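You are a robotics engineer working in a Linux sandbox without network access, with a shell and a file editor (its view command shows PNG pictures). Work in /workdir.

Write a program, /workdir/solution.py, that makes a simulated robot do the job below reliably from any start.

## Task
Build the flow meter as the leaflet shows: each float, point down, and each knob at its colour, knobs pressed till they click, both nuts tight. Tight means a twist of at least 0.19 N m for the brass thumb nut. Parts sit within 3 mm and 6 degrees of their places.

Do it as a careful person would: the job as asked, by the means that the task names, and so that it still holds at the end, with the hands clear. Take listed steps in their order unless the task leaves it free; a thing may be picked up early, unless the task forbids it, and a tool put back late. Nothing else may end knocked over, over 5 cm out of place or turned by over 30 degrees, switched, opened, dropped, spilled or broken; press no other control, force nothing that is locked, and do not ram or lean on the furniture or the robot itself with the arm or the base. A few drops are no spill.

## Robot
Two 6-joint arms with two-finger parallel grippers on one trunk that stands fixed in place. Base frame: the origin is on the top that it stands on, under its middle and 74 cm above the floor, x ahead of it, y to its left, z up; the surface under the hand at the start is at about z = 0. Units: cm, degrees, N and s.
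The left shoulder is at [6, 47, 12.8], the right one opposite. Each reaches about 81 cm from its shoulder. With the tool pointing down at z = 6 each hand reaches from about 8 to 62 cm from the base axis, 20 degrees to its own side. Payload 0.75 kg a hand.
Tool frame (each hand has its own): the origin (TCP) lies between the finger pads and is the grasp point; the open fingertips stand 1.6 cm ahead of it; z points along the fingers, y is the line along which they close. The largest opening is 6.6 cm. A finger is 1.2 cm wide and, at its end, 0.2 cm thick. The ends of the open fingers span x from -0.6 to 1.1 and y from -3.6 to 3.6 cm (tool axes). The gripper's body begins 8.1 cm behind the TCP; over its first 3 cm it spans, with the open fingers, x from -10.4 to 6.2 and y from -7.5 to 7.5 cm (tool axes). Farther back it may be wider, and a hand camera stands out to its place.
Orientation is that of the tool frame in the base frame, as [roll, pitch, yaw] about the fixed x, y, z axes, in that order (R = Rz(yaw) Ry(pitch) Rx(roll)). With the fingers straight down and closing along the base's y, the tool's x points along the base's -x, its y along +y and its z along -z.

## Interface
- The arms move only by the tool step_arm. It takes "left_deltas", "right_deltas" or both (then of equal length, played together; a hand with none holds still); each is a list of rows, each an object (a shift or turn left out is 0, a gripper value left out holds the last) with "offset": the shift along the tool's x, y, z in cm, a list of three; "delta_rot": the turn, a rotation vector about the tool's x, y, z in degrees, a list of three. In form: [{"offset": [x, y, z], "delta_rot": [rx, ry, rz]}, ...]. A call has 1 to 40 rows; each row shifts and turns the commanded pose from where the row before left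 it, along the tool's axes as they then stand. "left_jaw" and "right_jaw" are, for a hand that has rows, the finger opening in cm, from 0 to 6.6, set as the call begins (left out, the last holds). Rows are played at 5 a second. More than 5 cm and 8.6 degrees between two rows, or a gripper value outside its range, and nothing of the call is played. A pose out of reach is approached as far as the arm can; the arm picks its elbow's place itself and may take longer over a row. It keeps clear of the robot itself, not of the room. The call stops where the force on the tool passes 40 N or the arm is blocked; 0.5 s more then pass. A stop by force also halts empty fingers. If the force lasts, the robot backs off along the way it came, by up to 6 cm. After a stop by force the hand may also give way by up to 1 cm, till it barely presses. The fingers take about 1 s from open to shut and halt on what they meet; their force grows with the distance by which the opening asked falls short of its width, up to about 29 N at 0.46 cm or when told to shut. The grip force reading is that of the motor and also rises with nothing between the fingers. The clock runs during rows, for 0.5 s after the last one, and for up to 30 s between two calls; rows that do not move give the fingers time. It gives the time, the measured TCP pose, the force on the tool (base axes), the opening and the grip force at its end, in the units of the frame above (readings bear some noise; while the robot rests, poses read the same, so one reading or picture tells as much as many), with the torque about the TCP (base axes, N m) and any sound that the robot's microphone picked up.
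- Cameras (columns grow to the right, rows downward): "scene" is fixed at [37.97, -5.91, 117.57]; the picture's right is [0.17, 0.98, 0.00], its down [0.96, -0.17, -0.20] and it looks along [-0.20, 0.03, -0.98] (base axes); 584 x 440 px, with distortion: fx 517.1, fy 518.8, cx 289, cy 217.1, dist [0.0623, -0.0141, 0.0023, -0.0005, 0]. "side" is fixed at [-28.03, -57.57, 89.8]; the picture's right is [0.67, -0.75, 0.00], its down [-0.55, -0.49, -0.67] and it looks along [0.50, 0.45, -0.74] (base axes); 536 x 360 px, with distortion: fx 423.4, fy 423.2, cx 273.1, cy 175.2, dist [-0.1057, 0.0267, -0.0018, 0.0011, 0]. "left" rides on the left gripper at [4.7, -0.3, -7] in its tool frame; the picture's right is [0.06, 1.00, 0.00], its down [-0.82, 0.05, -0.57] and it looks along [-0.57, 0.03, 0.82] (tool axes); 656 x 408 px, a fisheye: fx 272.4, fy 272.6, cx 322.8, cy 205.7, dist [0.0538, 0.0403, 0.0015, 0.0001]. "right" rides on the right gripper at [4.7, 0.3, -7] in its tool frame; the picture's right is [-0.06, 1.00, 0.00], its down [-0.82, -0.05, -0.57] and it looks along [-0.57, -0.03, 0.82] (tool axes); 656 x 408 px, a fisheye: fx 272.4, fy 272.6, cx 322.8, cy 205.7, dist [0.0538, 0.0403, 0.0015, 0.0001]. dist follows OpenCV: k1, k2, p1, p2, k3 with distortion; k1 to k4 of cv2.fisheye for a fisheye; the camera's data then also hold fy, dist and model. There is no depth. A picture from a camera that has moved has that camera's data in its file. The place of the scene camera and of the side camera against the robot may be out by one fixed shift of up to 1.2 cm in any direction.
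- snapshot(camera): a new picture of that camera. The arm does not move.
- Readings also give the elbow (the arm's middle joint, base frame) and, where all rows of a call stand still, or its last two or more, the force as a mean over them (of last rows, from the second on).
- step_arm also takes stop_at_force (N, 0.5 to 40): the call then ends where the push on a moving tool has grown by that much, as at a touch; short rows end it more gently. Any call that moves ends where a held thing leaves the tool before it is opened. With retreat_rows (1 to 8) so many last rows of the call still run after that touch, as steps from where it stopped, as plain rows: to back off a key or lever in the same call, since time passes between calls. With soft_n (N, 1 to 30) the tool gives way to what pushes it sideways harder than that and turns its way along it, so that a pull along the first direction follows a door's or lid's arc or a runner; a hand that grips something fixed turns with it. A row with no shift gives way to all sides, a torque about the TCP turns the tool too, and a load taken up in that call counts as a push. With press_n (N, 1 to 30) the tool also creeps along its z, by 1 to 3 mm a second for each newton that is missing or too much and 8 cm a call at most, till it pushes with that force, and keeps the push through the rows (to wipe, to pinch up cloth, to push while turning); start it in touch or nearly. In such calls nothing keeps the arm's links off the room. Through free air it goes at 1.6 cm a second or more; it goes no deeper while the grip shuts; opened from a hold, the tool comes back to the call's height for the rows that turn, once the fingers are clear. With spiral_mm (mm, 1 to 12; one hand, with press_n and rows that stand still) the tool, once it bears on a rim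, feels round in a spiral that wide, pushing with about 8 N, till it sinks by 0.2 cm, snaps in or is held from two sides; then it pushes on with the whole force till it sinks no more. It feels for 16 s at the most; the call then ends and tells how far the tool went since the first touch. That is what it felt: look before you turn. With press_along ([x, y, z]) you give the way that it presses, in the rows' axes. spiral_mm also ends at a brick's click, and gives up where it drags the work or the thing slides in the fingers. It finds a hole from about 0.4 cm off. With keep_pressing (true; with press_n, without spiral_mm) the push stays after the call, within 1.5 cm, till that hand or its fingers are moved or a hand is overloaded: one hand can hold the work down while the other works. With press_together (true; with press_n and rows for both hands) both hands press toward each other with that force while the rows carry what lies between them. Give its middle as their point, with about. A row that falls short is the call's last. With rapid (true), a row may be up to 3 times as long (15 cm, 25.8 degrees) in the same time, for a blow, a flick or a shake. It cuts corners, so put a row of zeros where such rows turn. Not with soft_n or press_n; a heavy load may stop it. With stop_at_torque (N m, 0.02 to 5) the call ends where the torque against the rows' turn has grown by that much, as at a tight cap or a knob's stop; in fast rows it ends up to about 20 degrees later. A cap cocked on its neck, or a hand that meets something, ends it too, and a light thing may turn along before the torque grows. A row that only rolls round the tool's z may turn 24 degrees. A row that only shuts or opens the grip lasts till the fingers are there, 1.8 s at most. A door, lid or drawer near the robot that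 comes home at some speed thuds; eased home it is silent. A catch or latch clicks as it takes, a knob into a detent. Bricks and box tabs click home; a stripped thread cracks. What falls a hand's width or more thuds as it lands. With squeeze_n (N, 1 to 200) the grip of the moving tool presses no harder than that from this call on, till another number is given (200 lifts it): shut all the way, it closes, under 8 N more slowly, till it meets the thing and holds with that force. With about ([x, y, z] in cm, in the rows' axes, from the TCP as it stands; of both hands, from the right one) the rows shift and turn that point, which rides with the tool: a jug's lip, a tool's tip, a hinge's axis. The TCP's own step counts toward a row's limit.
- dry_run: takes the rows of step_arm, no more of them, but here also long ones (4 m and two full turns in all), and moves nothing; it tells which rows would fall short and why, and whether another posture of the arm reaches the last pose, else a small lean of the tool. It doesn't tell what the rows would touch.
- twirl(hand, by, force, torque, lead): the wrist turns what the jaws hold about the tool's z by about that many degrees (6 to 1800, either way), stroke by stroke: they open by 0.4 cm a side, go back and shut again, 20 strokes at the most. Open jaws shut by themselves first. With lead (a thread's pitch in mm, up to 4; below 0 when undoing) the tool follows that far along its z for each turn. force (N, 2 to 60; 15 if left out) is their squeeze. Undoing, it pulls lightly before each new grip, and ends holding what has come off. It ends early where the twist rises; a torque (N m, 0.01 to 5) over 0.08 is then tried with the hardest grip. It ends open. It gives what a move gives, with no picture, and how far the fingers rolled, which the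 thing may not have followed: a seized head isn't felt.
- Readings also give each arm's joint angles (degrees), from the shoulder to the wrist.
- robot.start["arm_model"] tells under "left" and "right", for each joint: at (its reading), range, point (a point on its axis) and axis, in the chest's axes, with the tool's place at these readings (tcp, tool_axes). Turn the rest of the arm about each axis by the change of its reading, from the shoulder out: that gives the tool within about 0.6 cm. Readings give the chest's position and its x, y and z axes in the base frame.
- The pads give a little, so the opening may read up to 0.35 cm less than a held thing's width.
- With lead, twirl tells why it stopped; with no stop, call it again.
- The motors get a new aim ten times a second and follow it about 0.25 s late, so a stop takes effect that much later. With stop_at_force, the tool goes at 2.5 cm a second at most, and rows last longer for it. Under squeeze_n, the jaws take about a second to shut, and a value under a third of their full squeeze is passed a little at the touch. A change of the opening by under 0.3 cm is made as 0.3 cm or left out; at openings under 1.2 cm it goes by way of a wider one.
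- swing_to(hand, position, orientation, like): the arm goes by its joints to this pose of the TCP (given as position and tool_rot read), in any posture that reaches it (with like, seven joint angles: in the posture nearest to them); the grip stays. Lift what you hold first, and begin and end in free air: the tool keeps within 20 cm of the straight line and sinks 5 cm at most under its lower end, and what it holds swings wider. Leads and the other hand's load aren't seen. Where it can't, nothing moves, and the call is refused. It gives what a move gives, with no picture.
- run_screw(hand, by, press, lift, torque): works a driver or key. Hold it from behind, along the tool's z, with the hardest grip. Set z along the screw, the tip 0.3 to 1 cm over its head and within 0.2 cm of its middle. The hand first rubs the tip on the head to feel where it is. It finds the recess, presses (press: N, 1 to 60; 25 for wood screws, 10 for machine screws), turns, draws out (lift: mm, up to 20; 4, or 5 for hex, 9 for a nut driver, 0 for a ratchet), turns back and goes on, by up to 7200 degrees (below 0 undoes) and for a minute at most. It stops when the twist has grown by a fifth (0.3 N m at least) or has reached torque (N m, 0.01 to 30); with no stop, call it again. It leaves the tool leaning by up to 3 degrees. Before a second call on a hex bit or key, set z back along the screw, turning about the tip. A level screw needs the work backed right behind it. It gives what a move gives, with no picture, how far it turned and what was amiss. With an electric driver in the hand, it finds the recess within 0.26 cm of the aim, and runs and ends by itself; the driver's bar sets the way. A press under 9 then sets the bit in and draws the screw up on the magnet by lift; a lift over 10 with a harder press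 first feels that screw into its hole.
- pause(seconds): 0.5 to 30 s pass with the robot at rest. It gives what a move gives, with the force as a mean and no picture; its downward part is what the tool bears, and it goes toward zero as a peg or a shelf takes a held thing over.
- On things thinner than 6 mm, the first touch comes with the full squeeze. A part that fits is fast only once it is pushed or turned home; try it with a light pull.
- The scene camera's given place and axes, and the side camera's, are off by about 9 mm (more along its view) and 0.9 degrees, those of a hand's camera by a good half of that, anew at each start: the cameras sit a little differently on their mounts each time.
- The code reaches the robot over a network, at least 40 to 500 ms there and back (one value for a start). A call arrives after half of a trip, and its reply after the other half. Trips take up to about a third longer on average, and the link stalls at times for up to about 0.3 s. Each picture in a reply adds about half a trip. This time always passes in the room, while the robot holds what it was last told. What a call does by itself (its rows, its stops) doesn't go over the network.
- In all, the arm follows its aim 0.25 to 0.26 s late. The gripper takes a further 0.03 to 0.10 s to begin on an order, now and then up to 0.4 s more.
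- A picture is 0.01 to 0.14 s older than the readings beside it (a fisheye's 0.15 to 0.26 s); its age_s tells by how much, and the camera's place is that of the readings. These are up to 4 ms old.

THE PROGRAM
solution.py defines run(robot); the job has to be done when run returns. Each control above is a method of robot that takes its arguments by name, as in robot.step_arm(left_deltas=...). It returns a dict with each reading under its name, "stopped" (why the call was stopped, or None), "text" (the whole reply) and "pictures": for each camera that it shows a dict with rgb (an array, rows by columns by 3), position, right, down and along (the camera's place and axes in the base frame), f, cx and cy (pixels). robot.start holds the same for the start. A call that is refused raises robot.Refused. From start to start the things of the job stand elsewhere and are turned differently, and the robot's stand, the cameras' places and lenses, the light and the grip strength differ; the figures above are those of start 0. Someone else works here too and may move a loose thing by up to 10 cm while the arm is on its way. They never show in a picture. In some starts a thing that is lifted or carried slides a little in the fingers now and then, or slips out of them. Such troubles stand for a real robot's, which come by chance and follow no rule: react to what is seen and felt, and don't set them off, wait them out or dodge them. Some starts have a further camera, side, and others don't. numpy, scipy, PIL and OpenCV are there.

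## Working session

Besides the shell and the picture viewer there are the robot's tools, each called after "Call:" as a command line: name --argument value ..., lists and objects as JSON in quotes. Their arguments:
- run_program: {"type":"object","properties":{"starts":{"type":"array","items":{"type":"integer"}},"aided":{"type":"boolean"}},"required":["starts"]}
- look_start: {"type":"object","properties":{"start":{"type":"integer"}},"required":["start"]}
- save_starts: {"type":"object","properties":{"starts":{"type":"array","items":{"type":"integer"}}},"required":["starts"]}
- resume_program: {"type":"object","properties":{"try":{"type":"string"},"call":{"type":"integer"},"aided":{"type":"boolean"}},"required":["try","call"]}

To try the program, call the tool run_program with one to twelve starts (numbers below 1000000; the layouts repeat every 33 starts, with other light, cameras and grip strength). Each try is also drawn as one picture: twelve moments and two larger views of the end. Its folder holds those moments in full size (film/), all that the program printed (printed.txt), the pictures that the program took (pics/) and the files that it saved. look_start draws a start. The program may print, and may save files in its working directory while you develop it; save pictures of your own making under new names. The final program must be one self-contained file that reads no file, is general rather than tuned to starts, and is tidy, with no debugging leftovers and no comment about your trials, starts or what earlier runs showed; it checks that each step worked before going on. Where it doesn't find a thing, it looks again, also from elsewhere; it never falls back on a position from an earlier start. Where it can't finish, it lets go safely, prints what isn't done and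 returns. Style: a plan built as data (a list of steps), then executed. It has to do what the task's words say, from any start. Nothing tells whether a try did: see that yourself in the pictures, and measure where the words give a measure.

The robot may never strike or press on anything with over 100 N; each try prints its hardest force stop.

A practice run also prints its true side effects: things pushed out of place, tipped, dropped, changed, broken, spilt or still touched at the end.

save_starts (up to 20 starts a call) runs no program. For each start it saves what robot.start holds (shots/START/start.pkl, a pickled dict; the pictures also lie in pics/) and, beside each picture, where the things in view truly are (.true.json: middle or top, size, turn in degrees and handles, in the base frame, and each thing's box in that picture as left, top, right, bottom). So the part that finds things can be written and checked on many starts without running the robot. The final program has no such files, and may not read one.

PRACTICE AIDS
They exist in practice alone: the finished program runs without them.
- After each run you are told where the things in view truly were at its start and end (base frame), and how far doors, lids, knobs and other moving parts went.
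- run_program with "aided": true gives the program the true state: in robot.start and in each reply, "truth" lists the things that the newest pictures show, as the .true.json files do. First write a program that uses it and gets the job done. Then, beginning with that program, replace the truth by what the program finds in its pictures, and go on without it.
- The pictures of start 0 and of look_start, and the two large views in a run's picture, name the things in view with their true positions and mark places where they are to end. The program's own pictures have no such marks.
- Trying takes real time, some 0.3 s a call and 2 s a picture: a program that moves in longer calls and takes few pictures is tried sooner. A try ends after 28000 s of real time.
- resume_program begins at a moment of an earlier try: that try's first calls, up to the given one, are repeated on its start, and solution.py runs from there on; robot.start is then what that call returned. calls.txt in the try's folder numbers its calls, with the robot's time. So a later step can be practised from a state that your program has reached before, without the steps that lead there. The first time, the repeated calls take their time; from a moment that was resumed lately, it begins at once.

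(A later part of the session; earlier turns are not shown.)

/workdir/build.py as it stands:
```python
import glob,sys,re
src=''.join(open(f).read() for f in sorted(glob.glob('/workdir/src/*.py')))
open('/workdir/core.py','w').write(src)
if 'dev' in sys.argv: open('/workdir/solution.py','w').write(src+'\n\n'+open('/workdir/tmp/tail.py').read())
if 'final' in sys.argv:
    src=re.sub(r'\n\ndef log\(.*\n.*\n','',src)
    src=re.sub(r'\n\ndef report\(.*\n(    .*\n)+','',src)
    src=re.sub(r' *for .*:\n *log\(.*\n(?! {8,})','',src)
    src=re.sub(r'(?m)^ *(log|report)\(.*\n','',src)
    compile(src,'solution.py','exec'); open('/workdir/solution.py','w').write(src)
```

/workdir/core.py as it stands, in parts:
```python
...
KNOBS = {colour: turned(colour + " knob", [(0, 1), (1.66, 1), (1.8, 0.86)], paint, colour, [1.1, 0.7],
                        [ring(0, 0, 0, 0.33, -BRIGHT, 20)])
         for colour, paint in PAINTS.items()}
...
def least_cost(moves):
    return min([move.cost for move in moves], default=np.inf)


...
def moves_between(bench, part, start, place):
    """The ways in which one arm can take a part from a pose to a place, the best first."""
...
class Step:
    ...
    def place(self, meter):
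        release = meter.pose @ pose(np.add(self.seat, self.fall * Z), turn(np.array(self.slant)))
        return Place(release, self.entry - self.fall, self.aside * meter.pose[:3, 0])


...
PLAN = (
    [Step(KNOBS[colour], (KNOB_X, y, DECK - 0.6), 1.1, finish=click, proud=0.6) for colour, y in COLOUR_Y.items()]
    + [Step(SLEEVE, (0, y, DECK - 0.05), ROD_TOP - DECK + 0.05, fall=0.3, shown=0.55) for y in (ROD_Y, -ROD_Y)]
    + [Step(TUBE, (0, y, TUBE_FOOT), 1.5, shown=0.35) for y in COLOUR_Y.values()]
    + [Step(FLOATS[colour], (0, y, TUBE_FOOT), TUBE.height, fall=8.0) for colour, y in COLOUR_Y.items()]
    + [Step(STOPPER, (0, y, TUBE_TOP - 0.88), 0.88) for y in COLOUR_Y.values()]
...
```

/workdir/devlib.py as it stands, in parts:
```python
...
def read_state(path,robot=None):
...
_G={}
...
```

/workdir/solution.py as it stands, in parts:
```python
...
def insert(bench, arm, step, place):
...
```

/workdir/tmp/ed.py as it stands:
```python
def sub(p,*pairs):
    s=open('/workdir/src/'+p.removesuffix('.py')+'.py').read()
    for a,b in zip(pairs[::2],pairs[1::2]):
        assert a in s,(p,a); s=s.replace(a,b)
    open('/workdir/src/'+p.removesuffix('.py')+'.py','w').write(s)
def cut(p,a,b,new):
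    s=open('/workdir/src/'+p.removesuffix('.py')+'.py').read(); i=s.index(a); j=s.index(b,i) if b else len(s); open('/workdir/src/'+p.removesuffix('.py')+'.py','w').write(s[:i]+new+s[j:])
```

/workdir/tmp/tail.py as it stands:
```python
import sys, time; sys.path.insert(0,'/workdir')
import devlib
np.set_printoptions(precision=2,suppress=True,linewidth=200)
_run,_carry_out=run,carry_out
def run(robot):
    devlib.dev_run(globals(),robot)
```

View /workdir/tmp/o.png

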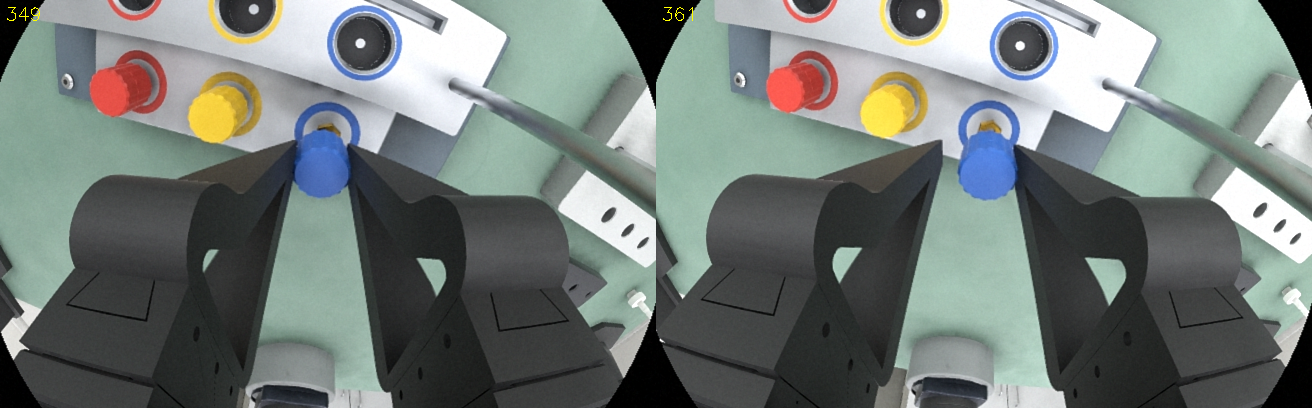

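```bash
cd /workdir && sed -n 50,169p src/70_grips.py
```

```text
        return where @ pose(R=turn(Z, np.arange(0, 360, 15)))
    turned_ = where @ pose(R=turn(Z, np.degrees(np.arctan2(where[2, 1], where[2, 0])) + np.array([0, 180])))
    return np.vstack([turned_, shape.flipped(turned_)]) if shape.is_reversible else turned_


def pick_opening(shape, cramped=False):
    return min(shape.width + (0.9 if cramped else 1.4), WIDE_OPEN)


def release_opening(shape):
    return max(shape.width + 0.7, 1.3)


def hold_costs(bench, arm, part, place, grips, opening, rise):
    """For each grip and each like pose, how awkward it is to come down on a part that stands at a place."""
    tools = pose(place.aside) @ alike(part.shape, place.pose) @ inverse(grips)[:, None]
    costs = np.full(tools.shape[:2], np.inf)
    usable = tools[..., 2, 2] < -0.45
    q = arm.joints_for(np.array([shifted(tools[usable], height * Z) for height in (0, 1.2, 2.5, (2.5 + rise) / 2, rise)]))
    leeway = arm.leeway(q).min(0)
    space = bench.space(arm, hand_balls(opening), [part], parked(bench.other(arm)), [Thing(part.shape, place.pose)])
    gaps = space.clearance(np.where(leeway[:, None] > 0, q, np.nan)).min(0)
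    awkward = (((180 - tilt_of(tools[usable])) / 22)**2 + (q[0, :, 5] / 110)**2 + (q[0, :, 3] / 50)**2
               + np.interp(leeway, (0, 3, 4.5, 8), (60, 12, 1.5, 0))
               + np.interp(gaps, (-0.5, -0.3, 0, 0.1, 0.25, 0.5), (120, 40, 9, 4, 1.2, 0)))
    costs[usable] = np.where(gaps > -0.5, awkward, np.inf)
    return costs


def put_costs(bench, arm, part, place, grips):
    return hold_costs(bench, arm, part, place, grips, release_opening(part.shape), place.entry + 2.5)


def least_cost(moves):
    return min([move.cost for move in moves], default=np.inf)


def varied(moves, count):
    """The first so many moves, leaving out those that come to the part much as an earlier one does."""
    chosen, left = [], np.ones(len(moves), bool)
    approaches = np.array([[*move.tool[:3, :3].ravel(), move.arm.outward] for move in moves])
    while left.any() and len(chosen) < count:
        chosen.append(moves[left.argmax()])
        left &= norm(approaches - approaches[left.argmax()], axis=1) > 0.3
    return chosen


def moves_between(bench, part, start, place):
    """The ways in which one arm can take a part from a pose to a place, the best first."""
    starts, ends, moves = alike(part.shape, start), alike(part.shape, place.pose), []
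    for cramped, arm in itertools.product((False, True), bench.arms):
        if cramped and least_cost(moves) < EASY:
            break
        (grips, risks), opening = grips_of(part.shape, cramped), pick_opening(part.shape, cramped)
        picks = hold_costs(bench, arm, part, Place(start), grips, opening, LIFT)
        grips, risks, picks = (values[np.isfinite(picks).any(1)] for values in (grips, risks, picks))
        if len(grips):
            puts = put_costs(bench, arm, part, place, grips)
            costs = 0.5 * picks + (puts.min(1) + risks + cramped)[:, None]
            moves += [Move(part, arm, grips[g], opening, starts[s], replace(place, pose=ends[puts[g].argmin()]), costs[g, s])
                      for g, s in np.argwhere(np.isfinite(costs))]
    return varied(sorted(moves, key=lambda move: move.cost)[:2000], 20)


def stops_for(bench, part, lying):
    """Free places on the mat, between the arms, where a part may be stood or laid down."""
    shape, ways = part.shape, [pose()]
    if lying:
        rest = min(shape.lying, key=lambda rest: abs(tilt_of(rest) - tilt_of(part.pose)))
        ways = [flat(0, 0, 0, yaw) @ rest for yaw in range(0, 360, 45 if shape.is_round else 360)]
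    x, y, yaw = grid(np.arange(10, 45, 2.0), np.arange(-24, 25, 2.0), (0,) if shape.is_round else (0, 45, 90, 135))
    spots = pose(np.column_stack([x, y, 0 * x]), turn(Z, yaw))
    balls = np.vstack([filling(shape, way) for way in ways])
    solids = solids_of([*bench.fixed[1:], *bench.standing(part)])
    gaps = (solids.distance(apply(spots, balls[:, :3]), 9.0) - balls[:, 3]).min(1)
    chosen = []
    for k in np.argsort(0.2 * np.abs(y) + 0.05 * x - np.minimum(gaps, 5)):
        if len(chosen) < 3 and gaps[k] > 1.2 and all(norm((spot - spots[k])[:3, 3]) > 7 for spot in chosen):
            chosen.append(spots[k])
    return [Place(spot @ way) for spot in chosen for way in ways]


def relays(bench, part, place):
    """Moves to a stop on the mat, from which the other hand or another grip does better.

    A part that is far from upright may first have to be laid down another way round.
    """
    def followed_by(moves, onward):
        return [replace(move, cost=move.cost + onward + 2, is_final=False) for move in moves[:7] if np.isfinite(onward)]

    def moves_via(start, stop, onward):
        return followed_by(moves_between(bench, part, start, stop), onward) if np.isfinite(onward) else []

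    stands = [(stop, least_cost(moves_between(bench, part, stop.pose, place))) for stop in stops_for(bench, part, False)]
    moves = [move for stand in stands for move in moves_via(part.pose, *stand)]
    if stands and part.shape.is_round and tilt_of(part.pose) > 10 and least_cost(moves) > HARD:
        lays = [(stop, moves_between(bench, part, part.pose, stop)) for stop in stops_for(bench, part, True)]
        for stop, there in sorted((lay for lay in lays if lay[1]), key=lambda lay: least_cost(lay[1]))[:8]:
            nearest = min(stands, key=lambda stand: norm((stand[0].pose - stop.pose)[:3, 3]))
            moves += followed_by(there, least_cost(moves_via(stop.pose, *nearest)))
    return moves


def hides_its_ends(part):
    """Whether it is a knob on its side, which shows its top or its bore only once it is stood up."""
    return part.shape in KNOBS.values() and 10 < tilt_of(part.pose) < 170


def choose_move(bench, parts, place, whim):
    """The best move for any of these parts; the greater the whim, the likelier another one."""
    moves = [move for part in parts if not hides_its_ends(part) for move in moves_between(bench, part, part.pose, place)]
    if least_cost(moves) > EASY:
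        moves += [move for part in parts if part.state == "loose" for move in relays(bench, part, place)]
    for move in sorted(moves, key=lambda move: move.cost + whim * bench.chance.random())[:30]:
        bench.park(bench.other(move.arm))
        above, there = move.arm.joints_for(np.array([shifted(move.tool, LIFT * Z), move.tool]))
        way = bench.way(move.arm, above, move.opening)
        if way and move.arm.can_reach([*way, there]):
            return move
    raise Trouble(f"no hand can take the {parts[0].shape.name} to its place")
```

```bash
cd /workdir && cat > tmp/kr.py <<'E'
from dv import *
import glob,devlib
from devlib import read_state
devlib._G.update(vars(core)); old=core.release_opening
def new(shape): return max(shape.width+(1.3 if shape in KNOBS.values() else .7),1.3)
seen=set()
for r in sorted(glob.glob('runs/03[356]*')):
    lay=int(r.split('start')[1])%33
    if lay in seen: continue
    F=sorted(glob.glob(r+'/state_*.pkl'),key=lambda f:float(f.split('state_')[1][:-4]))[:3]; out=[]
    try:
      for f in F:
        b,e=read_state(f); st=PLAN[e]; part=next(p for p in b.things if p.shape is st.shape); c=[]
        for g in (old,new):
            core.release_opening=g; c.append(least_cost(moves_between(b,part,part.pose,st.place(b.meter))))
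        out.append('%.1f>%.1f'%tuple(c))
    except Exception as x: continue
    seen.add(lay); print(lay,*out,end=' | ')
E
python3 tmp/kr.py; grep -n "^EASY" src/*.py
```

```text
3 0.7>0.5 0.8>0.2 0.8>0.5 | 8 0.7>0.8 0.7>0.2 0.9>0.6 | 9 0.7>0.5 0.7>0.1 0.8>0.6 | 11 0.8>0.7 0.7>0.1 0.9>0.7 | 12 0.8>0.6 0.9>0.2 2.9>2.4 | 14 0.7>0.6 0.8>0.2 0.8>0.5 | 15 0.8>0.5 1.9>1.3 0.8>0.5 | 16 0.7>0.7 2.6>2.1 2.6>2.1 | 17 0.7>0.5 0.7>0.1 0.8>0.5 | 18 0.7>0.6 1.5>0.9 0.9>0.7 | 29 1.5>1.4 0.7>0.1 0.8>0.4 | 30 0.8>0.9 0.7>0.1 0.9>0.5 | 13 0.7>0.9 0.7>0.2 11.0>10.4 | 19 0.8>0.8 3.3>2.9 0.9>0.6 | 22 0.7>0.8 0.7>0.1 0.9>0.7 | 23 3.2>2.7 1.7>1.3 0.8>0.8 | 25 0.8>0.8 3.0>2.6 0.9>0.7 | 28 0.8>0.7 0.7>0.1 0.9>0.7 | 31 0.8>0.8 4.4>4.1 1.9>1.2 | 32 0.8>0.7 0.7>0.1 0.9>0.6 | 6 0.7>0.7 0.7>0.1 1.6>1.3 | 10 0.7>0.8 3.0>2.6 2.6>2.0 | src/70_grips.py:7:EASY, HARD = 5.5, 25  # costs from which a move is worth one, or two, stops on the way
```

```bash
cd /workdir && python3 - <<'E'
import sys; sys.path.insert(0,'/workdir/tmp')
from ed import *
sub('70_grips','''    return max(shape.width + 0.7, 1.3)
''','''    """Narrow, to guide what falls into place, but wider for a knob, which a passing finger could lift off its stem."""
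    return max(shape.width + (1.3 if shape in KNOBS.values() else 0.7), 1.3)
''')
E
python3 build.py final && python3 tmp/lint.py && cp solution.py tmp/final_v2.py && wc -l solution.py && diff tmp/final_v1.py solution.py | grep '^[<>]' | grep '^>' | cut -c1-150 | head -90
```

```text
undefined set()
long lines []
['logs = np.log(cv2.GaussianBlur(view.rgb.astype(np.float32), (0, 0), 0.6) + 4)', 'print(f"{step.shape.name}: {trouble}")', 'print(f"survey: {trouble}")', 'print(f"withdrawing: {trouble}")', 'print(f"Stopped, because {trouble}. Not done: {\', \'.join(step.shape.name for step in left)}.")']
2309 solution.py
>     def send(self, goals, jaw=None):
>         """Plays a row for each pose, given as the robot reads it."""
>         settings = {}
>             if why:
>     def play(self, aims, jaw=None):
>         self.send(self.as_read(self.divide([self.corrected(self.command), *aims], 4.5, 8.0)), jaw)
>     def slide(self, goal, step=0.8, learn=0.7):
>         self.follow(self.joints_for(between(self.pose, goal, np.linspace(0, 1, count + 1)[1:])), learn=learn)
>     def gap(self, arm, balls):
>         return self.space(arm, balls).clearance([arm.joints])[0]
> 
>     def rise(self, arm, least=1.0, jaw=0):
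>         """Lifts the hand till it is clear, with what it holds or at another opening; near its foot, outward too."""
>         outward = unit((arm.pose[:3, 3] - arm.shoulder) * [1, 1, 0]) * (room_at_foot(arm, arm.joints) < 0)
>         tools = pose(np.arange(least, 16, 0.5)[:, None] * (Z + 0.4 * outward)) @ arm.pose
>         q = arm.joints_for(tools)
>         balls = np.vstack([self.balls(arm), hand_balls(arm.opening if arm.load else jaw)])
>         gaps = np.where(arm.leeway(q) > 2, self.space(arm, balls, added=[self.unseen]).clearance(q), -9)
>         if gaps.max() > -9:
>             enough = min(gaps.max() - 0.01, 2.0 if arm.load else 1.0)
>             arm.slide(tools[np.argmax(gaps > enough)], learn=0)
> 
>         if jaw is not None and jaw > arm.opening + 0.3 and self.gap(arm, hand_balls(jaw)) < 0.5:
>             self.rise(arm, 0.5, jaw)
>     """Narrow, to guide what falls into place, but wider for a knob, which a passing finger could lift off its stem."""
>     return max(shape.width + (1.3 if shape in KNOBS.values() else 0.7), 1.3)
>             leans = (0, -4, 4) if part.shape is PLATE else (0,)  # it may have tipped over in its slot
>             found = best_of(fit(part.shape, part.pose @ pose(R=turn(Y, lean)), [view], play_of((0.05, 0.05, 0.03), 1), hiders)
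>                             for lean in leans)
> def is_end_on(view, shape, where):
>     """Whether a rod is seen along its axis, where its whole outline would fit any short edge."""
>     return shape.is_reversible and abs(unit(apply(inverse(where), view.camera[:3, 3]) - shape.middle)[2]) > 0.975
> 
> 
>         swings = [fitted(slid, swung, 0.3, 4) for slid in (0, 0.8) for swung in range(-60, 61, 10)]
>         far = best_of([far, *(found for found in swings if not is_end_on(view, shape, found.pose))])
>     if bench.gap(arm, bench.balls(arm)) < 0.3:
>         bench.rise(arm)
>     """Sets the part's foot into or over what takes it; after a miss it allows for the hand's drift, and searches round."""
>     depth, drift = min(entry, 0.75), np.zeros(3)
>     for aside in (0 * X, 0 * X, 0 * X, *(0.1 * turn(Z, np.arange(180, 900, 144)) @ X)):
>         aim = shifted(goal, aside - drift)
>         arm.settle(over(arm, aim, entry + 0.25), 0.06, arm.load.pose[:3, 3])
>         arm.slide(over(arm, aim, entry - depth), step=0.3, learn=0)
>         drift += 0.5 * (np.clip((arm.pose @ arm.load.pose - aim)[:3, 3], -0.2, 0.2) * [1, 1, 0] - drift)
>         if bear_down(arm, goal, entry - 0.6 * depth) and norm((arm.pose @ arm.load.pose - goal)[:2, 3]) < 0.7:
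>     bench.rise(arm)
>     bench.rise(arm)
>     bench.rise(arm)
>         if arm.sounds or apply(inverse(knob.pose) @ arm.pose, TIP)[2] < knob.shape.height - 0.4:
>     bench.rise(arm)
>     bench.rise(arm, 2.0)
>     steps back by aside. Till it is finished it may stand proud of its seat,
>     where at least the share shown of its edges has to be seen.
>     shown: float = 0.42
>     + [Step(SLEEVE, (0, y, DECK - 0.05), ROD_TOP - DECK + 0.05, fall=0.3, shown=0.55) for y in (ROD_Y, -ROD_Y)]
>     + [Step(TUBE, (0, y, TUBE_FOOT), 1.5, shown=0.35) for y in COLOUR_Y.values()]
> def looks_at(bench, part):
>     """Pictures of a placed part, one at a time: from where the nearer hand is, then from the meter's front or back."""
>     arm = min(bench.arms, key=lambda arm: norm(arm.pose[:3, 3] - part.middle))
> def socket_is_bare(view, tube):
>     """Whether a tube's socket looks as dark, beside the deck, as it does with no glass before it."""
>     rings = [apply(tube.pose, ring(0, 0, DECK - TUBE_FOOT, radius, ANY)[:, :3]) for radius in (0.7, 1.7)]
>     within, around = np.median(sample(view.blurred, view.project(np.array(rings))).mean(-1), axis=1)
>     return within < 0.39 * around
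> 
> 
> def check_seat(bench, step, part):
>     for view in looks_at(bench, part):
>         is_shown = found.support > step.shown and found.count > max(6, 2.5 * part.shape.height)
>         if is_shown and not (part.shape is TUBE and socket_is_bare(view, part)):
>         bench.rise(arm, 0.5)
>                 check_seat(bench, step, part)
>             if part and part.state == "placed":
>                 part.state = "released"  # to be looked at anew
>             bench.rise(arm, 0.5)
```

Call:
run_program --starts '[400,401,402,403,404,405,406,407,408,409,410,411]'

```text
start 400: the program ran to its end; ended at 1576 s after 952 calls; force stops 0; side effects: none; picture: runs/046_start400/film.png
truly, at the start (base frame, cm): flow tube middle [41.0, 31.5, 5.1], turned -86.0 degrees; red float middle [35.6, 25.6, 2.6], turned -86.0 degrees; outlet stopper middle [29.4, 11.0, 2.9], turned 115.0 degrees; flow tube middle [41.4, 26.0, 5.1], turned -86.0 degrees; yellow float middle [24.6, 24.3, 1.1], turned -89.0 degrees; outlet stopper middle [28.1, -10.3, 2.9], turned 77.0 degrees; flow tube middle [41.7, 20.5, 5.1], turned -86.0 degrees; blue float middle [24.9, 33.8, 1.1], turned 63.0 degrees; outlet stopper middle [40.8, -44.8, 2.3], turned 40.0 degrees; spacer sleeve middle [36.4, -18.1, 4.9], turned -91.0 degrees; spacer sleeve middle [36.3, -35.7, 4.9], turned -91.0 degrees; backing plate middle [40.1, -26.9, 5.3], turned -91.0 degrees; head bar middle [11.8, -25.1, 0.8], turned 122.0 degrees; red valve knob middle [28.4, 17.6, 0.9], turned -27.0 degrees; yellow valve knob middle [34.1, 41.8, 0.9], turned 109.0 degrees; blue valve knob middle [8.5, 12.9, 0.9], turned -78.0 degrees
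truly, at the end (base frame, cm): flow tube middle [32.0, 4.6, 6.5], turned -120.0 degrees; red float middle [32.1, 4.6, 3.1], turned -75.0 degrees; outlet stopper middle [32.0, -4.6, 12.4], turned 160.0 degrees; flow tube middle [32.0, -4.6, 6.5], turned -120.0 degrees; yellow float middle [32.0, 0.1, 3.1], turned -88.0 degrees; outlet stopper middle [32.0, 0.0, 12.4], turned 47.0 degrees; flow tube middle [32.0, 0.0, 6.5], turned -105.0 degrees; blue float middle [32.1, -4.6, 3.1], turned 38.0 degrees; outlet stopper middle [32.0, 4.6, 12.4], turned 99.0 degrees; spacer sleeve middle [32.0, -8.6, 7.7], turned -50.0 degrees; backing plate middle [33.8, 0.1, 7.1], turned -90.0 degrees; head bar middle [32.0, 0.0, 12.7], turned 90.0 degrees; red valve knob middle [27.8, 4.6, 3.8], turned 4.0 degrees; yellow valve knob middle [27.8, 0.0, 3.8], turned 95.0 degrees; blue valve knob middle [27.8, -4.6, 3.8], turned -3.0 degrees; brass thumb nut middle [32.0, -8.6, 14.2], turned -154.0 degrees

start 401: the program ran to its end; ended at 1692 s after 1006 calls; force stops 0; side effects: none; picture: runs/046_start401/film.png
truly, at the start (base frame, cm): flow tube middle [35.8, 36.5, 5.1], turned -90.0 degrees; red float middle [40.4, 32.6, 1.1], turned -27.0 degrees; outlet stopper middle [38.6, -41.3, 2.3], turned 121.0 degrees; flow tube middle [35.8, 31.0, 5.1], turned -90.0 degrees; yellow float middle [30.0, 25.5, 2.6], turned -90.0 degrees; outlet stopper middle [31.6, -35.8, 2.3], turned 59.0 degrees; flow tube middle [35.8, 25.5, 5.1], turned -90.0 degrees; blue float middle [35.0, 42.3, 1.1], turned -169.0 degrees; outlet stopper middle [42.3, 1.1, 2.3], turned -18.0 degrees; spacer sleeve middle [33.2, -11.7, 4.9], turned -102.0 degrees; spacer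 sleeve middle [29.6, -28.9, 4.9], turned -102.0 degrees; backing plate middle [35.1, -21.1, 5.3], turned -102.0 degrees; head bar middle [14.7, 1.0, 0.8], turned -47.0 degrees; red valve knob middle [24.5, 22.8, 0.9], turned 50.0 degrees; yellow valve knob middle [19.9, 36.4, 0.9], turned -49.0 degrees; blue valve knob middle [14.0, 25.3, 0.9], turned 58.0 degrees
truly, at the end (base frame, cm): flow tube middle [32.0, 5.0, 6.5], turned -135.0 degrees; red float middle [32.0, 9.6, 3.1], turned -86.0 degrees; outlet stopper middle [32.0, 0.4, 12.4], turned -148.0 degrees; flow tube middle [32.0, 9.6, 6.5], turned -120.0 degrees; yellow float middle [32.0, 4.9, 3.1], turned -132.0 degrees; outlet stopper middle [32.0, 5.0, 12.4], turned 90.0 degrees; flow tube middle [32.0, 0.4, 6.5], turned -119.0 degrees; blue float middle [32.1, 0.4, 3.1], turned 135.0 degrees; outlet stopper middle [32.0, 9.6, 12.4], turned -31.0 degrees; spacer sleeve middle [32.0, 13.6, 7.7], turned -105.0 degrees; spacer sleeve middle [32.0, -3.6, 7.7], turned -76.0 degrees; backing plate middle [33.8, 5.1, 7.1], turned -90.0 degrees; head bar middle [32.0, 5.0, 12.7], turned -90.0 degrees; red valve knob middle [27.8, 9.6, 3.8], turned 95.0 degrees; yellow valve knob middle [27.8, 5.0, 3.8], turned -78.0 degrees; blue valve knob middle [27.8, 0.4, 3.8], turned 104.0 degrees

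start 402: the program ran to its end; ended at 1382 s after 900 calls; force stops 0; side effects: none; picture: runs/046_start402/film.png
truly, at the start (base frame, cm): flow tube middle [38.8, 29.4, 5.1], turned -76.0 degrees; red float middle [24.1, 17.2, 1.1], turned -36.0 degrees; outlet stopper middle [10.9, -2.4, 2.3], turned 40.0 degrees; flow tube middle [40.1, 24.1, 5.1], turned -76.0 degrees; yellow float middle [28.4, 10.2, 1.1], turned 81.0 degrees; outlet stopper middle [26.7, -42.0, 2.3], turned -170.0 degrees; flow tube middle [41.4, 18.7, 5.1], turned -76.0 degrees; blue float middle [27.9, 32.1, 1.1], turned -33.0 degrees; outlet stopper middle [27.2, -47.7, 2.3], turned -128.0 degrees; spacer sleeve middle [41.3, -23.0, 4.9], turned -108.0 degrees; spacer sleeve middle [35.9, -39.8, 4.9], turned -108.0 degrees; backing plate middle [42.2, -32.5, 5.3], turned -108.0 degrees; head bar middle [15.0, -13.4, 0.8], turned -75.0 degrees; red valve knob middle [17.5, 12.3, 0.9], turned 127.0 degrees; yellow valve knob middle [18.8, 16.7, 0.9], turned -99.0 degrees; blue valve knob middle [10.7, 17.0, 0.9], turned 41.0 degrees
truly, at the end (base frame, cm): flow tube middle [32.0, -5.0, 6.5], turned -105.0 degrees; red float middle [32.0, -0.4, 3.1], turned -30.0 degrees; outlet stopper middle [32.0, -9.6, 12.4], turned -19.0 degrees; flow tube middle [32.0, -0.4, 6.5], turned -105.0 degrees; yellow float middle [32.0, -4.9, 3.1], turned 30.0 degrees; outlet stopper middle [32.0, -0.4, 12.4], turned -125.0 degrees; flow tube middle [32.0, -9.6, 6.5], turned -105.0 degrees; blue float middle [32.0, -9.6, 3.1], turned -38.0 degrees; outlet stopper middle [32.0, -5.0, 12.4], turned -68.0 degrees; spacer sleeve middle [32.0, -13.6, 7.7], turned -75.0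 degrees; spacer sleeve middle [32.0, 3.6, 7.7], turned -53.0 degrees; backing plate middle [33.8, -5.0, 7.1], turned -90.0 degrees; head bar middle [32.0, -5.0, 12.7], turned -90.0 degrees; red valve knob middle [27.8, -0.4, 3.8], turned 67.0 degrees; yellow valve knob middle [27.8, -5.0, 3.8], turned -69.0 degrees; blue valve knob middle [27.8, -9.6, 3.8], turned 86.0 degrees

start 403: the program ran to its end; ended at 1497 s after 901 calls; force stops 0; side effects: none; picture: runs/046_start403/film.png
truly, at the start (base frame, cm): flow tube middle [41.3, 38.5, 5.1], turned -81.0 degrees; red float middle [36.4, 32.1, 2.6], turned -81.0 degrees; outlet stopper middle [24.0, 7.9, 2.3], turned 1.0 degrees; flow tube middle [42.2, 33.1, 5.1], turned -81.0 degrees; yellow float middle [23.2, 25.8, 1.1], turned 9.0 degrees; outlet stopper middle [13.8, -3.9, 2.3], turned 116.0 degrees; flow tube middle [43.0, 27.6, 5.1], turned -81.0 degrees; blue float middle [26.0, 42.3, 1.1], turned 28.0 degrees; outlet stopper middle [23.7, -1.1, 2.3], turned 51.0 degrees; spacer sleeve middle [33.4, -10.7, 4.9], turned -77.0 degrees; spacer sleeve middle [37.3, -27.8, 4.9], turned -77.0 degrees; backing plate middle [39.1, -18.4, 5.3], turned -77.0 degrees; head bar middle [6.8, -13.9, 0.8], turned 4.0 degrees; red valve knob middle [21.8, 16.8, 0.9], turned -138.0 degrees; yellow valve knob middle [29.8, 35.1, 0.9], turned -15.0 degrees; blue valve knob middle [18.0, 30.3, 0.9], turned 137.0 degrees
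truly, at the end (base frame, cm): flow tube middle [32.0, 5.4, 6.5], turned -135.0 degrees; red float middle [32.0, 14.6, 3.1], turned -52.0 degrees; outlet stopper middle [32.0, 5.4, 12.4], turned 120.0 degrees; flow tube middle [32.0, 14.6, 6.5], turned -105.0 degrees; yellow float middle [32.0, 10.1, 3.1], turned 70.0 degrees; outlet stopper middle [32.0, 14.6, 12.4], turned 145.0 degrees; flow tube middle [32.0, 10.0, 6.5], turned -120.0 degrees; blue float middle [32.0, 5.4, 3.1], turned 5.0 degrees; outlet stopper middle [32.0, 10.0, 12.4], turned 6.0 degrees; spacer sleeve middle [32.0, 18.6, 7.7], turned -68.0 degrees; spacer sleeve middle [32.0, 1.4, 7.7], turned -54.0 degrees; backing plate middle [33.8, 10.1, 7.1], turned -90.0 degrees; head bar middle [32.0, 10.0, 12.7], turned 90.0 degrees; red valve knob middle [27.8, 14.6, 3.8], turned -78.0 degrees; yellow valve knob middle [27.8, 10.0, 3.8], turned -16.0 degrees; blue valve knob middle [27.8, 5.4, 3.8], turned -178.0 degrees

start 404: the program ran to its end; ended at 1757 s after 971 calls; force stops 0; side effects: none; picture: runs/046_start404/film.png
truly, at the start (base frame, cm): flow tube middle [24.9, 30.5, 5.1], turned -86.0 degrees; red float middle [19.5, 24.6, 2.6], turned -86.0 degrees; outlet stopper middle [7.2, -12.9, 2.3], turned 20.0 degrees; flow tube middle [25.3, 25.1, 5.1], turned -86.0 degrees; yellow float middle [15.9, 11.6, 1.7], turned -171.0 degrees; outlet stopper middle [30.7, -9.9, 2.3], turned 56.0 degrees; flow tube middle [25.7, 19.6, 5.1], turned -86.0 degrees; blue float middle [16.3, 32.2, 1.1], turned 43.0 degrees; outlet stopper middle [22.3, -42.8, 2.3], turned -174.0 degrees; spacer sleeve middle [25.2, -17.4, 4.9], turned -82.0 degrees; spacer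 sleeve middle [27.6, -34.8, 4.9], turned -82.0 degrees; backing plate middle [30.1, -25.6, 5.3], turned -82.0 degrees; head bar middle [6.6, -28.5, 0.8], turned 103.0 degrees; red valve knob middle [4.8, 15.3, 0.9], turned -156.0 degrees; yellow valve knob middle [0.1, 25.7, 0.9], turned -151.0 degrees; blue valve knob middle [10.0, 28.1, 0.9], turned -164.0 degrees
truly, at the end (base frame, cm): flow tube middle [22.0, 4.6, 6.5], turned -120.0 degrees; red float middle [22.0, 4.7, 3.1], turned -75.0 degrees; outlet stopper middle [22.0, 4.6, 12.4], turned 6.0 degrees; flow tube middle [22.0, -4.6, 6.5], turned -105.0 degrees; yellow float middle [22.0, 0.1, 3.1], turned -60.0 degrees; outlet stopper middle [22.0, 0.0, 12.4], turned 71.0 degrees; flow tube middle [22.0, 0.0, 6.5], turned -105.0 degrees; blue float middle [21.9, -4.6, 3.1], turned 24.0 degrees; outlet stopper middle [22.0, -4.6, 12.4], turned -159.0 degrees; spacer sleeve middle [22.0, 8.6, 7.7], turned -57.0 degrees; spacer sleeve middle [22.0, -8.6, 7.7], turned -53.0 degrees; backing plate middle [23.8, 0.0, 7.1], turned -90.0 degrees; head bar middle [22.0, 0.0, 12.7], turned 90.0 degrees; red valve knob middle [17.8, 4.6, 3.8], turned 114.0 degrees; yellow valve knob middle [17.8, 0.0, 3.8], turned 0.0 degrees; blue valve knob middle [17.8, -4.6, 3.8], turned -118.0 degrees
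yellow knob: the yellow knob is not where it was

start 405: the program ran to its end; ended at 1513 s after 951 calls; force stops 0; side effects: none; picture: runs/046_start405/film.png
truly, at the start (base frame, cm): flow tube middle [38.0, 38.9, 5.1], turned -101.0 degrees; red float middle [39.8, 31.6, 1.1], turned 95.0 degrees; outlet stopper middle [20.5, -30.8, 2.3], turned 154.0 degrees; flow tube middle [36.9, 33.5, 5.1], turned -101.0 degrees; yellow float middle [38.0, 23.8, 1.1], turned 47.0 degrees; outlet stopper middle [38.6, -33.8, 2.3], turned -149.0 degrees; flow tube middle [35.9, 28.1, 5.1], turned -101.0 degrees; blue float middle [41.3, 39.8, 1.1], turned -8.0 degrees; outlet stopper middle [27.6, -20.2, 2.3], turned 33.0 degrees; spacer sleeve middle [38.2, -10.4, 4.9], turned -86.0 degrees; spacer sleeve middle [39.4, -28.0, 4.9], turned -86.0 degrees; backing plate middle [42.6, -18.9, 5.3], turned -86.0 degrees; head bar middle [12.0, -26.5, 0.8], turned -93.0 degrees; red valve knob middle [16.3, 21.9, 0.9], turned 49.0 degrees; yellow valve knob middle [21.6, 34.9, 0.9], turned -90.0 degrees; blue valve knob middle [24.1, 41.8, 0.9], turned -78.0 degrees
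truly, at the end (base frame, cm): flow tube middle [32.0, 10.0, 6.5], turned -150.0 degrees; red float middle [31.9, 14.6, 3.1], turned -101.0 degrees; outlet stopper middle [32.0, 14.6, 12.4], turned -146.0 degrees; flow tube middle [32.0, 14.6, 6.5], turned -120.0 degrees; yellow float middle [32.1, 10.0, 3.1], turned 30.0 degrees; outlet stopper middle [32.0, 5.4, 12.4], turned -111.0 degrees; flow tube middle [32.0, 5.4, 6.5], turned -135.0 degrees; blue float middle [32.0, 5.5, 3.1], turned -68.0 degrees; outlet stopper middle [32.0, 10.0, 12.4], turned 33.0 degrees; spacer sleeve middle [32.0, 18.6, 7.7], turned -66.0 degrees; spacer sleeve middle [32.0, 1.4, 7.7], turned -53.0 degrees; backing plate middle [33.8, 10.1, 7.1], turned -90.0 degrees; head bar middle [32.0, 9.9, 12.7], turned -90.0 degrees; red valve knob middle [27.8, 14.6, 3.8], turned 126.0 degrees; yellow valve knob middle [27.8, 10.0, 3.8], turned -75.0 degrees; blue valve knob middle [27.8, 5.4, 3.8], turned -51.0 degrees

start 406: the program ran to its end; ended at 1505 s after 918 calls; force stops 0; side effects: none; picture: runs/046_start406/film.png
truly, at the start (base frame, cm): flow tube middle [36.1, 45.7, 5.1], turned -97.0 degrees; red float middle [29.6, 40.9, 2.6], turned -97.0 degrees; outlet stopper middle [33.5, 12.2, 2.3], turned -50.0 degrees; flow tube middle [35.4, 40.2, 5.1], turned -97.0 degrees; yellow float middle [19.1, 26.1, 1.1], turned -70.0 degrees; outlet stopper middle [22.7, -33.0, 2.3], turned 175.0 degrees; flow tube middle [34.7, 34.7, 5.1], turned -97.0 degrees; blue float middle [30.3, 46.4, 2.6], turned -97.0 degrees; outlet stopper middle [18.7, -23.9, 2.3], turned -180.0 degrees; spacer sleeve middle [36.2, 0.7, 4.9], turned -101.0 degrees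; spacer sleeve middle [32.7, -16.6, 4.9], turned -101.0 degrees; backing plate middle [38.2, -8.7, 5.3], turned -101.0 degrees; head bar middle [15.1, -12.9, 0.8], turned 21.0 degrees; red valve knob middle [10.5, 23.4, 0.9], turned -151.0 degrees; yellow valve knob middle [20.5, 48.8, 0.9], turned -3.0 degrees; blue valve knob middle [25.3, 28.5, 0.9], turned 165.0 degrees
truly, at the end (base frame, cm): flow tube middle [27.0, 15.0, 6.5], turned -150.0 degrees; outlet stopper middle [27.0, 19.6, 12.4], turned -113.0 degrees; flow tube middle [27.0, 10.4, 6.5], turned -150.0 degrees; yellow float middle [27.0, 15.0, 3.1], turned -26.0 degrees; outlet stopper middle [27.0, 10.4, 12.4], turned -109.0 degrees; flow tube middle [27.0, 19.6, 6.5], turned -138.0 degrees; blue float middle [27.1, 10.4, 3.1], turned -128.0 degrees; outlet stopper middle [27.0, 15.0, 12.4], turned -74.0 degrees; spacer sleeve middle [27.0, 23.6, 7.7], turned -115.0 degrees; spacer sleeve middle [27.0, 6.4, 7.7], turned -83.0 degrees; backing plate middle [28.8, 15.1, 7.1], turned 90.0 degrees; head bar middle [27.0, 15.0, 12.7], turned 90.0 degrees; red valve knob middle [22.8, 19.6, 3.8], turned -75.0 degrees; yellow valve knob middle [22.8, 15.0, 3.8], turned -167.0 degrees; blue valve knob middle [22.8, 10.4, 3.8], turned -59.0 degrees; brass thumb nut middle [27.0, 23.6, 14.2], turned 71.0 degrees

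start 407: the program ran to its end; ended at 1482 s after 983 calls; force stops 0; side effects: none; picture: runs/046_start407/film.png
truly, at the start (base frame, cm): flow tube middle [35.8, 41.5, 5.1], turned -90.0 degrees; red float middle [25.5, 35.2, 1.1], turned -45.0 degrees; outlet stopper middle [15.0, 1.5, 2.3], turned -135.0 degrees; flow tube middle [35.8, 36.0, 5.1], turned -90.0 degrees; yellow float middle [40.9, 32.6, 1.1], turned -19.0 degrees; outlet stopper middle [24.4, -22.0, 2.3], turned 14.0 degrees; flow tube middle [35.8, 30.5, 5.1], turned -90.0 degrees; blue float middle [28.1, 49.5, 1.1], turned 115.0 degrees; outlet stopper middle [35.9, -38.3, 2.3], turned -135.0 degrees; spacer sleeve middle [41.1, -5.7, 4.9], turned -104.0 degrees; spacer sleeve middle [36.9, -22.8, 4.9], turned -104.0 degrees; backing plate middle [42.7, -15.1, 5.3], turned -104.0 degrees; head bar middle [8.2, -20.7, 0.8], turned 78.0 degrees; red valve knob middle [26.9, 24.4, 0.9], turned -114.0 degrees; yellow valve knob middle [24.1, 48.0, 0.9], turned -101.0 degrees; blue valve knob middle [16.2, 32.7, 0.9], turned -59.0 degrees
truly, at the end (base frame, cm): flow tube middle [32.0, 10.0, 6.5], turned -135.0 degrees; red float middle [32.0, 14.6, 3.1], turned -37.0 degrees; outlet stopper middle [32.0, 14.6, 12.4], turned -104.0 degrees; flow tube middle [32.0, 5.4, 6.5], turned -135.0 degrees; yellow float middle [32.0, 10.0, 3.1], turned -50.0 degrees; outlet stopper middle [32.0, 5.4, 12.4], turned 15.0 degrees; flow tube middle [32.0, 14.6, 6.5], turned -105.0 degrees; blue float middle [32.0, 5.5, 3.1], turned 52.0 degrees; outlet stopper middle [32.0, 10.0, 12.4], turned -75.0 degrees; spacer sleeve middle [32.0, 18.6, 7.7], turned -90.0 degrees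; spacer sleeve middle [32.0, 1.4, 7.7], turned -75.0 degrees; backing plate middle [33.8, 10.0, 7.1], turned -90.0 degrees; head bar middle [32.0, 10.0, 12.7], turned 90.0 degrees; red valve knob middle [27.8, 14.6, 3.8], turned -100.0 degrees; yellow valve knob middle [27.8, 10.0, 3.8], turned -131.0 degrees; blue valve knob middle [27.8, 5.4, 3.8], turned -148.0 degrees

start 408: the program ran to its end; ended at 1495 s after 934 calls; force stops 0; side effects: none; picture: runs/046_start408/film.png
truly, at the start (base frame, cm): flow tube middle [41.1, 35.7, 5.1], turned -107.0 degrees; red float middle [23.5, 39.0, 1.1], turned -144.0 degrees; outlet stopper middle [17.4, 6.8, 2.3], turned 65.0 degrees; flow tube middle [39.4, 30.5, 5.1], turned -107.0 degrees; yellow float middle [26.1, 34.4, 1.1], turned 146.0 degrees; outlet stopper middle [27.6, -21.6, 2.3], turned 19.0 degrees; flow tube middle [37.8, 25.2, 5.1], turned -107.0 degrees; blue float middle [24.1, 42.3, 1.1], turned 36.0 degrees; outlet stopper middle [25.9, -33.9, 2.3], turned 162.0 degrees; spacer sleeve middle [38.9, -7.8, 4.9], turned -84.0 degrees; spacer sleeve middle [40.6, -25.4, 4.9], turned -84.0 degrees; backing plate middle [43.5, -16.2, 5.3], turned -84.0 degrees; head bar middle [17.0, -20.6, 0.8], turned -68.0 degrees; red valve knob middle [11.9, 22.9, 0.9], turned -72.0 degrees; yellow valve knob middle [17.8, 35.6, 0.9], turned 130.0 degrees; blue valve knob middle [10.1, 34.1, 0.9], turned -84.0 degrees
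truly, at the end (base frame, cm): flow tube middle [32.0, 14.6, 6.5], turned -150.0 degrees; red float middle [32.0, 14.6, 3.1], turned -171.0 degrees; outlet stopper middle [32.0, 14.6, 12.4], turned 95.0 degrees; flow tube middle [32.0, 5.5, 6.5], turned -135.0 degrees; yellow float middle [32.0, 10.0, 3.1], turned 113.0 degrees; outlet stopper middle [32.0, 10.0, 12.4], turned 48.0 degrees; flow tube middle [32.0, 10.0, 6.5], turned -135.0 degrees; blue float middle [32.0, 5.5, 3.1], turned 19.0 degrees; outlet stopper middle [32.0, 5.4, 12.4], turned -169.0 degrees; spacer sleeve middle [32.0, 18.6, 7.7], turned -72.0 degrees; spacer sleeve middle [32.0, 1.4, 7.7], turned -53.0 degrees; backing plate middle [33.8, 10.1, 7.1], turned -90.0 degrees; head bar middle [32.0, 10.0, 12.7], turned -90.0 degrees; red valve knob middle [27.8, 14.6, 3.8], turned 4.0 degrees; yellow valve knob middle [27.8, 10.0, 3.8], turned 145.0 degrees; blue valve knob middle [27.8, 5.4, 3.8], turned -160.0 degrees

start 409: the program ran to its end; ended at 1647 s after 923 calls; force stops 0; side effects: none; picture: runs/046_start409/film.png
truly, at the start (base frame, cm): flow tube middle [32.1, 38.5, 5.1], turned -86.0 degrees; red float middle [26.7, 32.6, 2.6], turned -86.0 degrees; outlet stopper middle [37.0, -2.4, 2.3], turned -35.0 degrees; flow tube middle [32.5, 33.0, 5.1], turned -86.0 degrees; yellow float middle [27.1, 27.1, 2.6], turned -86.0 degrees; outlet stopper middle [15.5, -8.2, 2.3], turned -16.0 degrees; flow tube middle [32.9, 27.5, 5.1], turned -86.0 degrees; blue float middle [20.8, 46.3, 1.1], turned 131.0 degrees; outlet stopper middle [6.1, -22.1, 2.3], turned 13.0 degrees; spacer sleeve middle [28.5, -10.4, 4.9], turned -77.0 degrees; spacer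 sleeve middle [32.4, -27.5, 4.9], turned -77.0 degrees; backing plate middle [34.2, -18.1, 5.3], turned -77.0 degrees; head bar middle [1.8, -16.9, 0.8], turned 34.0 degrees; red valve knob middle [3.5, 25.6, 0.9], turned 34.0 degrees; yellow valve knob middle [16.9, 27.9, 0.9], turned -6.0 degrees; blue valve knob middle [10.3, 36.5, 0.9], turned -30.0 degrees
truly, at the end (base frame, cm): flow tube middle [27.0, 0.4, 6.5], turned -120.0 degrees; red float middle [27.1, 9.6, 3.1], turned -99.0 degrees; outlet stopper middle [27.0, 5.0, 12.4], turned -35.0 degrees; flow tube middle [27.0, 9.6, 6.5], turned -120.0 degrees; yellow float middle [27.0, 5.0, 3.1], turned -103.0 degrees; outlet stopper middle [27.0, 9.6, 12.4], turned -1.0 degrees; flow tube middle [27.0, 5.0, 6.5], turned -105.0 degrees; outlet stopper middle [27.0, 0.4, 12.4], turned -16.0 degrees; spacer sleeve middle [27.0, 13.6, 7.7], turned -85.0 degrees; spacer sleeve middle [27.0, -3.6, 7.7], turned -53.0 degrees; backing plate middle [28.8, 5.0, 7.1], turned -90.0 degrees; head bar middle [27.0, 5.0, 12.7], turned 90.0 degrees; red valve knob middle [22.8, 9.6, 3.8], turned 126.0 degrees; yellow valve knob middle [22.8, 5.0, 3.8], turned 24.0 degrees; blue valve knob middle [22.8, 0.4, 3.8], turned -105.0 degrees; brass thumb nut middle [27.0, -3.6, 14.2], turned -140.0 degrees

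start 410: the program ran to its end; ended at 1599 s after 989 calls; force stops 0; side effects: none; picture: runs/046_start410/film.png
truly, at the start (base frame, cm): flow tube middle [36.3, 33.8, 5.1], turned -70.0 degrees; red float middle [32.7, 26.6, 2.6], turned -70.0 degrees; outlet stopper middle [29.8, -50.1, 2.3], turned 136.0 degrees; flow tube middle [38.1, 28.6, 5.1], turned -70.0 degrees; yellow float middle [28.8, 15.2, 1.1], turned 85.0 degrees; outlet stopper middle [32.8, -42.2, 2.3], turned 11.0 degrees; flow tube middle [40.0, 23.4, 5.1], turned -70.0 degrees; blue float middle [30.8, 31.8, 2.6], turned -70.0 degrees; outlet stopper middle [43.6, -11.7, 2.3], turned 105.0 degrees; spacer sleeve middle [37.9, -18.8, 4.9], turned -88.0 degrees; spacer sleeve middle [38.5, -36.4, 4.9], turned -88.0 degrees; backing plate middle [42.0, -27.5, 5.3], turned -88.0 degrees; head bar middle [14.2, -22.3, 0.8], turned 43.0 degrees; red valve knob middle [18.1, 13.4, 0.9], turned -86.0 degrees; yellow valve knob middle [30.6, 41.4, 0.9], turned 153.0 degrees; blue valve knob middle [0.3, 19.7, 0.9], turned -174.0 degrees
truly, at the end (base frame, cm): flow tube middle [32.0, 4.6, 6.5], turned -101.0 degrees; red float middle [32.0, 4.6, 3.1], turned -101.0 degrees; outlet stopper middle [32.0, -4.6, 12.4], turned -163.0 degrees; flow tube middle [32.0, -4.6, 6.5], turned -105.0 degrees; yellow float middle [31.9, 0.0, 3.1], turned 139.0 degrees; outlet stopper middle [32.0, 4.7, 12.4], turned 57.0 degrees; flow tube middle [32.0, 0.0, 6.5], turned -91.0 degrees; blue float middle [32.0, -4.6, 3.1], turned -83.0 degrees; outlet stopper middle [32.0, 0.0, 12.4], turned 121.0 degrees; spacer sleeve middle [32.0, -8.6, 7.7], turned -76.0 degrees; spacer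 sleeve middle [32.0, 8.6, 7.7], turned -53.0 degrees; backing plate middle [33.8, 0.1, 7.1], turned -90.0 degrees; head bar middle [32.0, 0.0, 12.7], turned 90.0 degrees; red valve knob middle [27.8, 4.6, 3.8], turned -11.0 degrees; yellow valve knob middle [27.8, 0.0, 3.8], turned 139.0 degrees; blue valve knob middle [27.8, -4.6, 3.8], turned -82.0 degrees

start 411: the program ran to its end; ended at 2062 s after 1123 calls; force stops 0; side effects: none; picture: runs/046_start411/film.png
truly, at the start (base frame, cm): flow tube middle [35.8, 41.5, 5.1], turned -90.0 degrees; red float middle [27.2, 36.2, 1.1], turned -172.0 degrees; outlet stopper middle [18.5, -15.3, 2.3], turned 79.0 degrees; flow tube middle [35.8, 36.0, 5.1], turned -90.0 degrees; yellow float middle [26.0, 29.0, 1.1], turned 85.0 degrees; outlet stopper middle [18.1, -37.2, 2.3], turned -8.0 degrees; flow tube middle [35.8, 30.5, 5.1], turned -90.0 degrees; blue float middle [39.5, 37.8, 1.1], turned -12.0 degrees; outlet stopper middle [21.0, -9.1, 2.3], turned 67.0 degrees; spacer sleeve middle [36.6, -5.7, 4.9], turned -89.0 degrees; spacer sleeve middle [36.9, -23.3, 4.9], turned -89.0 degrees; backing plate middle [40.6, -14.4, 5.3], turned -89.0 degrees; head bar middle [13.0, -23.3, 0.8], turned 78.0 degrees; red valve knob middle [11.6, 18.3, 0.9], turned -107.0 degrees; yellow valve knob middle [19.2, 46.8, 0.9], turned -61.0 degrees; blue valve knob middle [19.3, 33.5, 0.9], turned -64.0 degrees
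truly, at the end (base frame, cm): flow tube middle [32.0, 10.0, 6.5], turned -135.0 degrees; red float middle [32.1, 14.5, 3.1], turned 164.0 degrees; outlet stopper middle [32.0, 10.0, 12.4], turned 125.0 degrees; flow tube middle [32.0, 5.4, 6.5], turned -135.0 degrees; yellow float middle [32.0, 10.0, 3.1], turned 87.0 degrees; outlet stopper middle [32.0, 5.4, 12.4], turned -129.0 degrees; flow tube middle [32.0, 14.6, 6.5], turned -105.0 degrees; outlet stopper middle [32.0, 14.6, 12.4], turned 67.0 degrees; spacer sleeve middle [32.0, 18.6, 7.7], turned -45.0 degrees; spacer sleeve middle [32.0, 1.4, 7.7], turned -54.0 degrees; backing plate middle [33.8, 10.0, 7.1], turned -90.0 degrees; head bar middle [32.0, 10.0, 12.7], turned 90.0 degrees; red valve knob middle [27.8, 14.6, 3.8], turned -32.0 degrees; yellow valve knob middle [27.8, 10.0, 3.8], turned -101.0 degrees; blue valve knob middle [27.8, 5.4, 3.8], turned 161.0 degrees; brass thumb nut middle [32.0, 18.6, 14.2], turned 68.0 degrees
yellow knob: the yellow knob is not where it was
```

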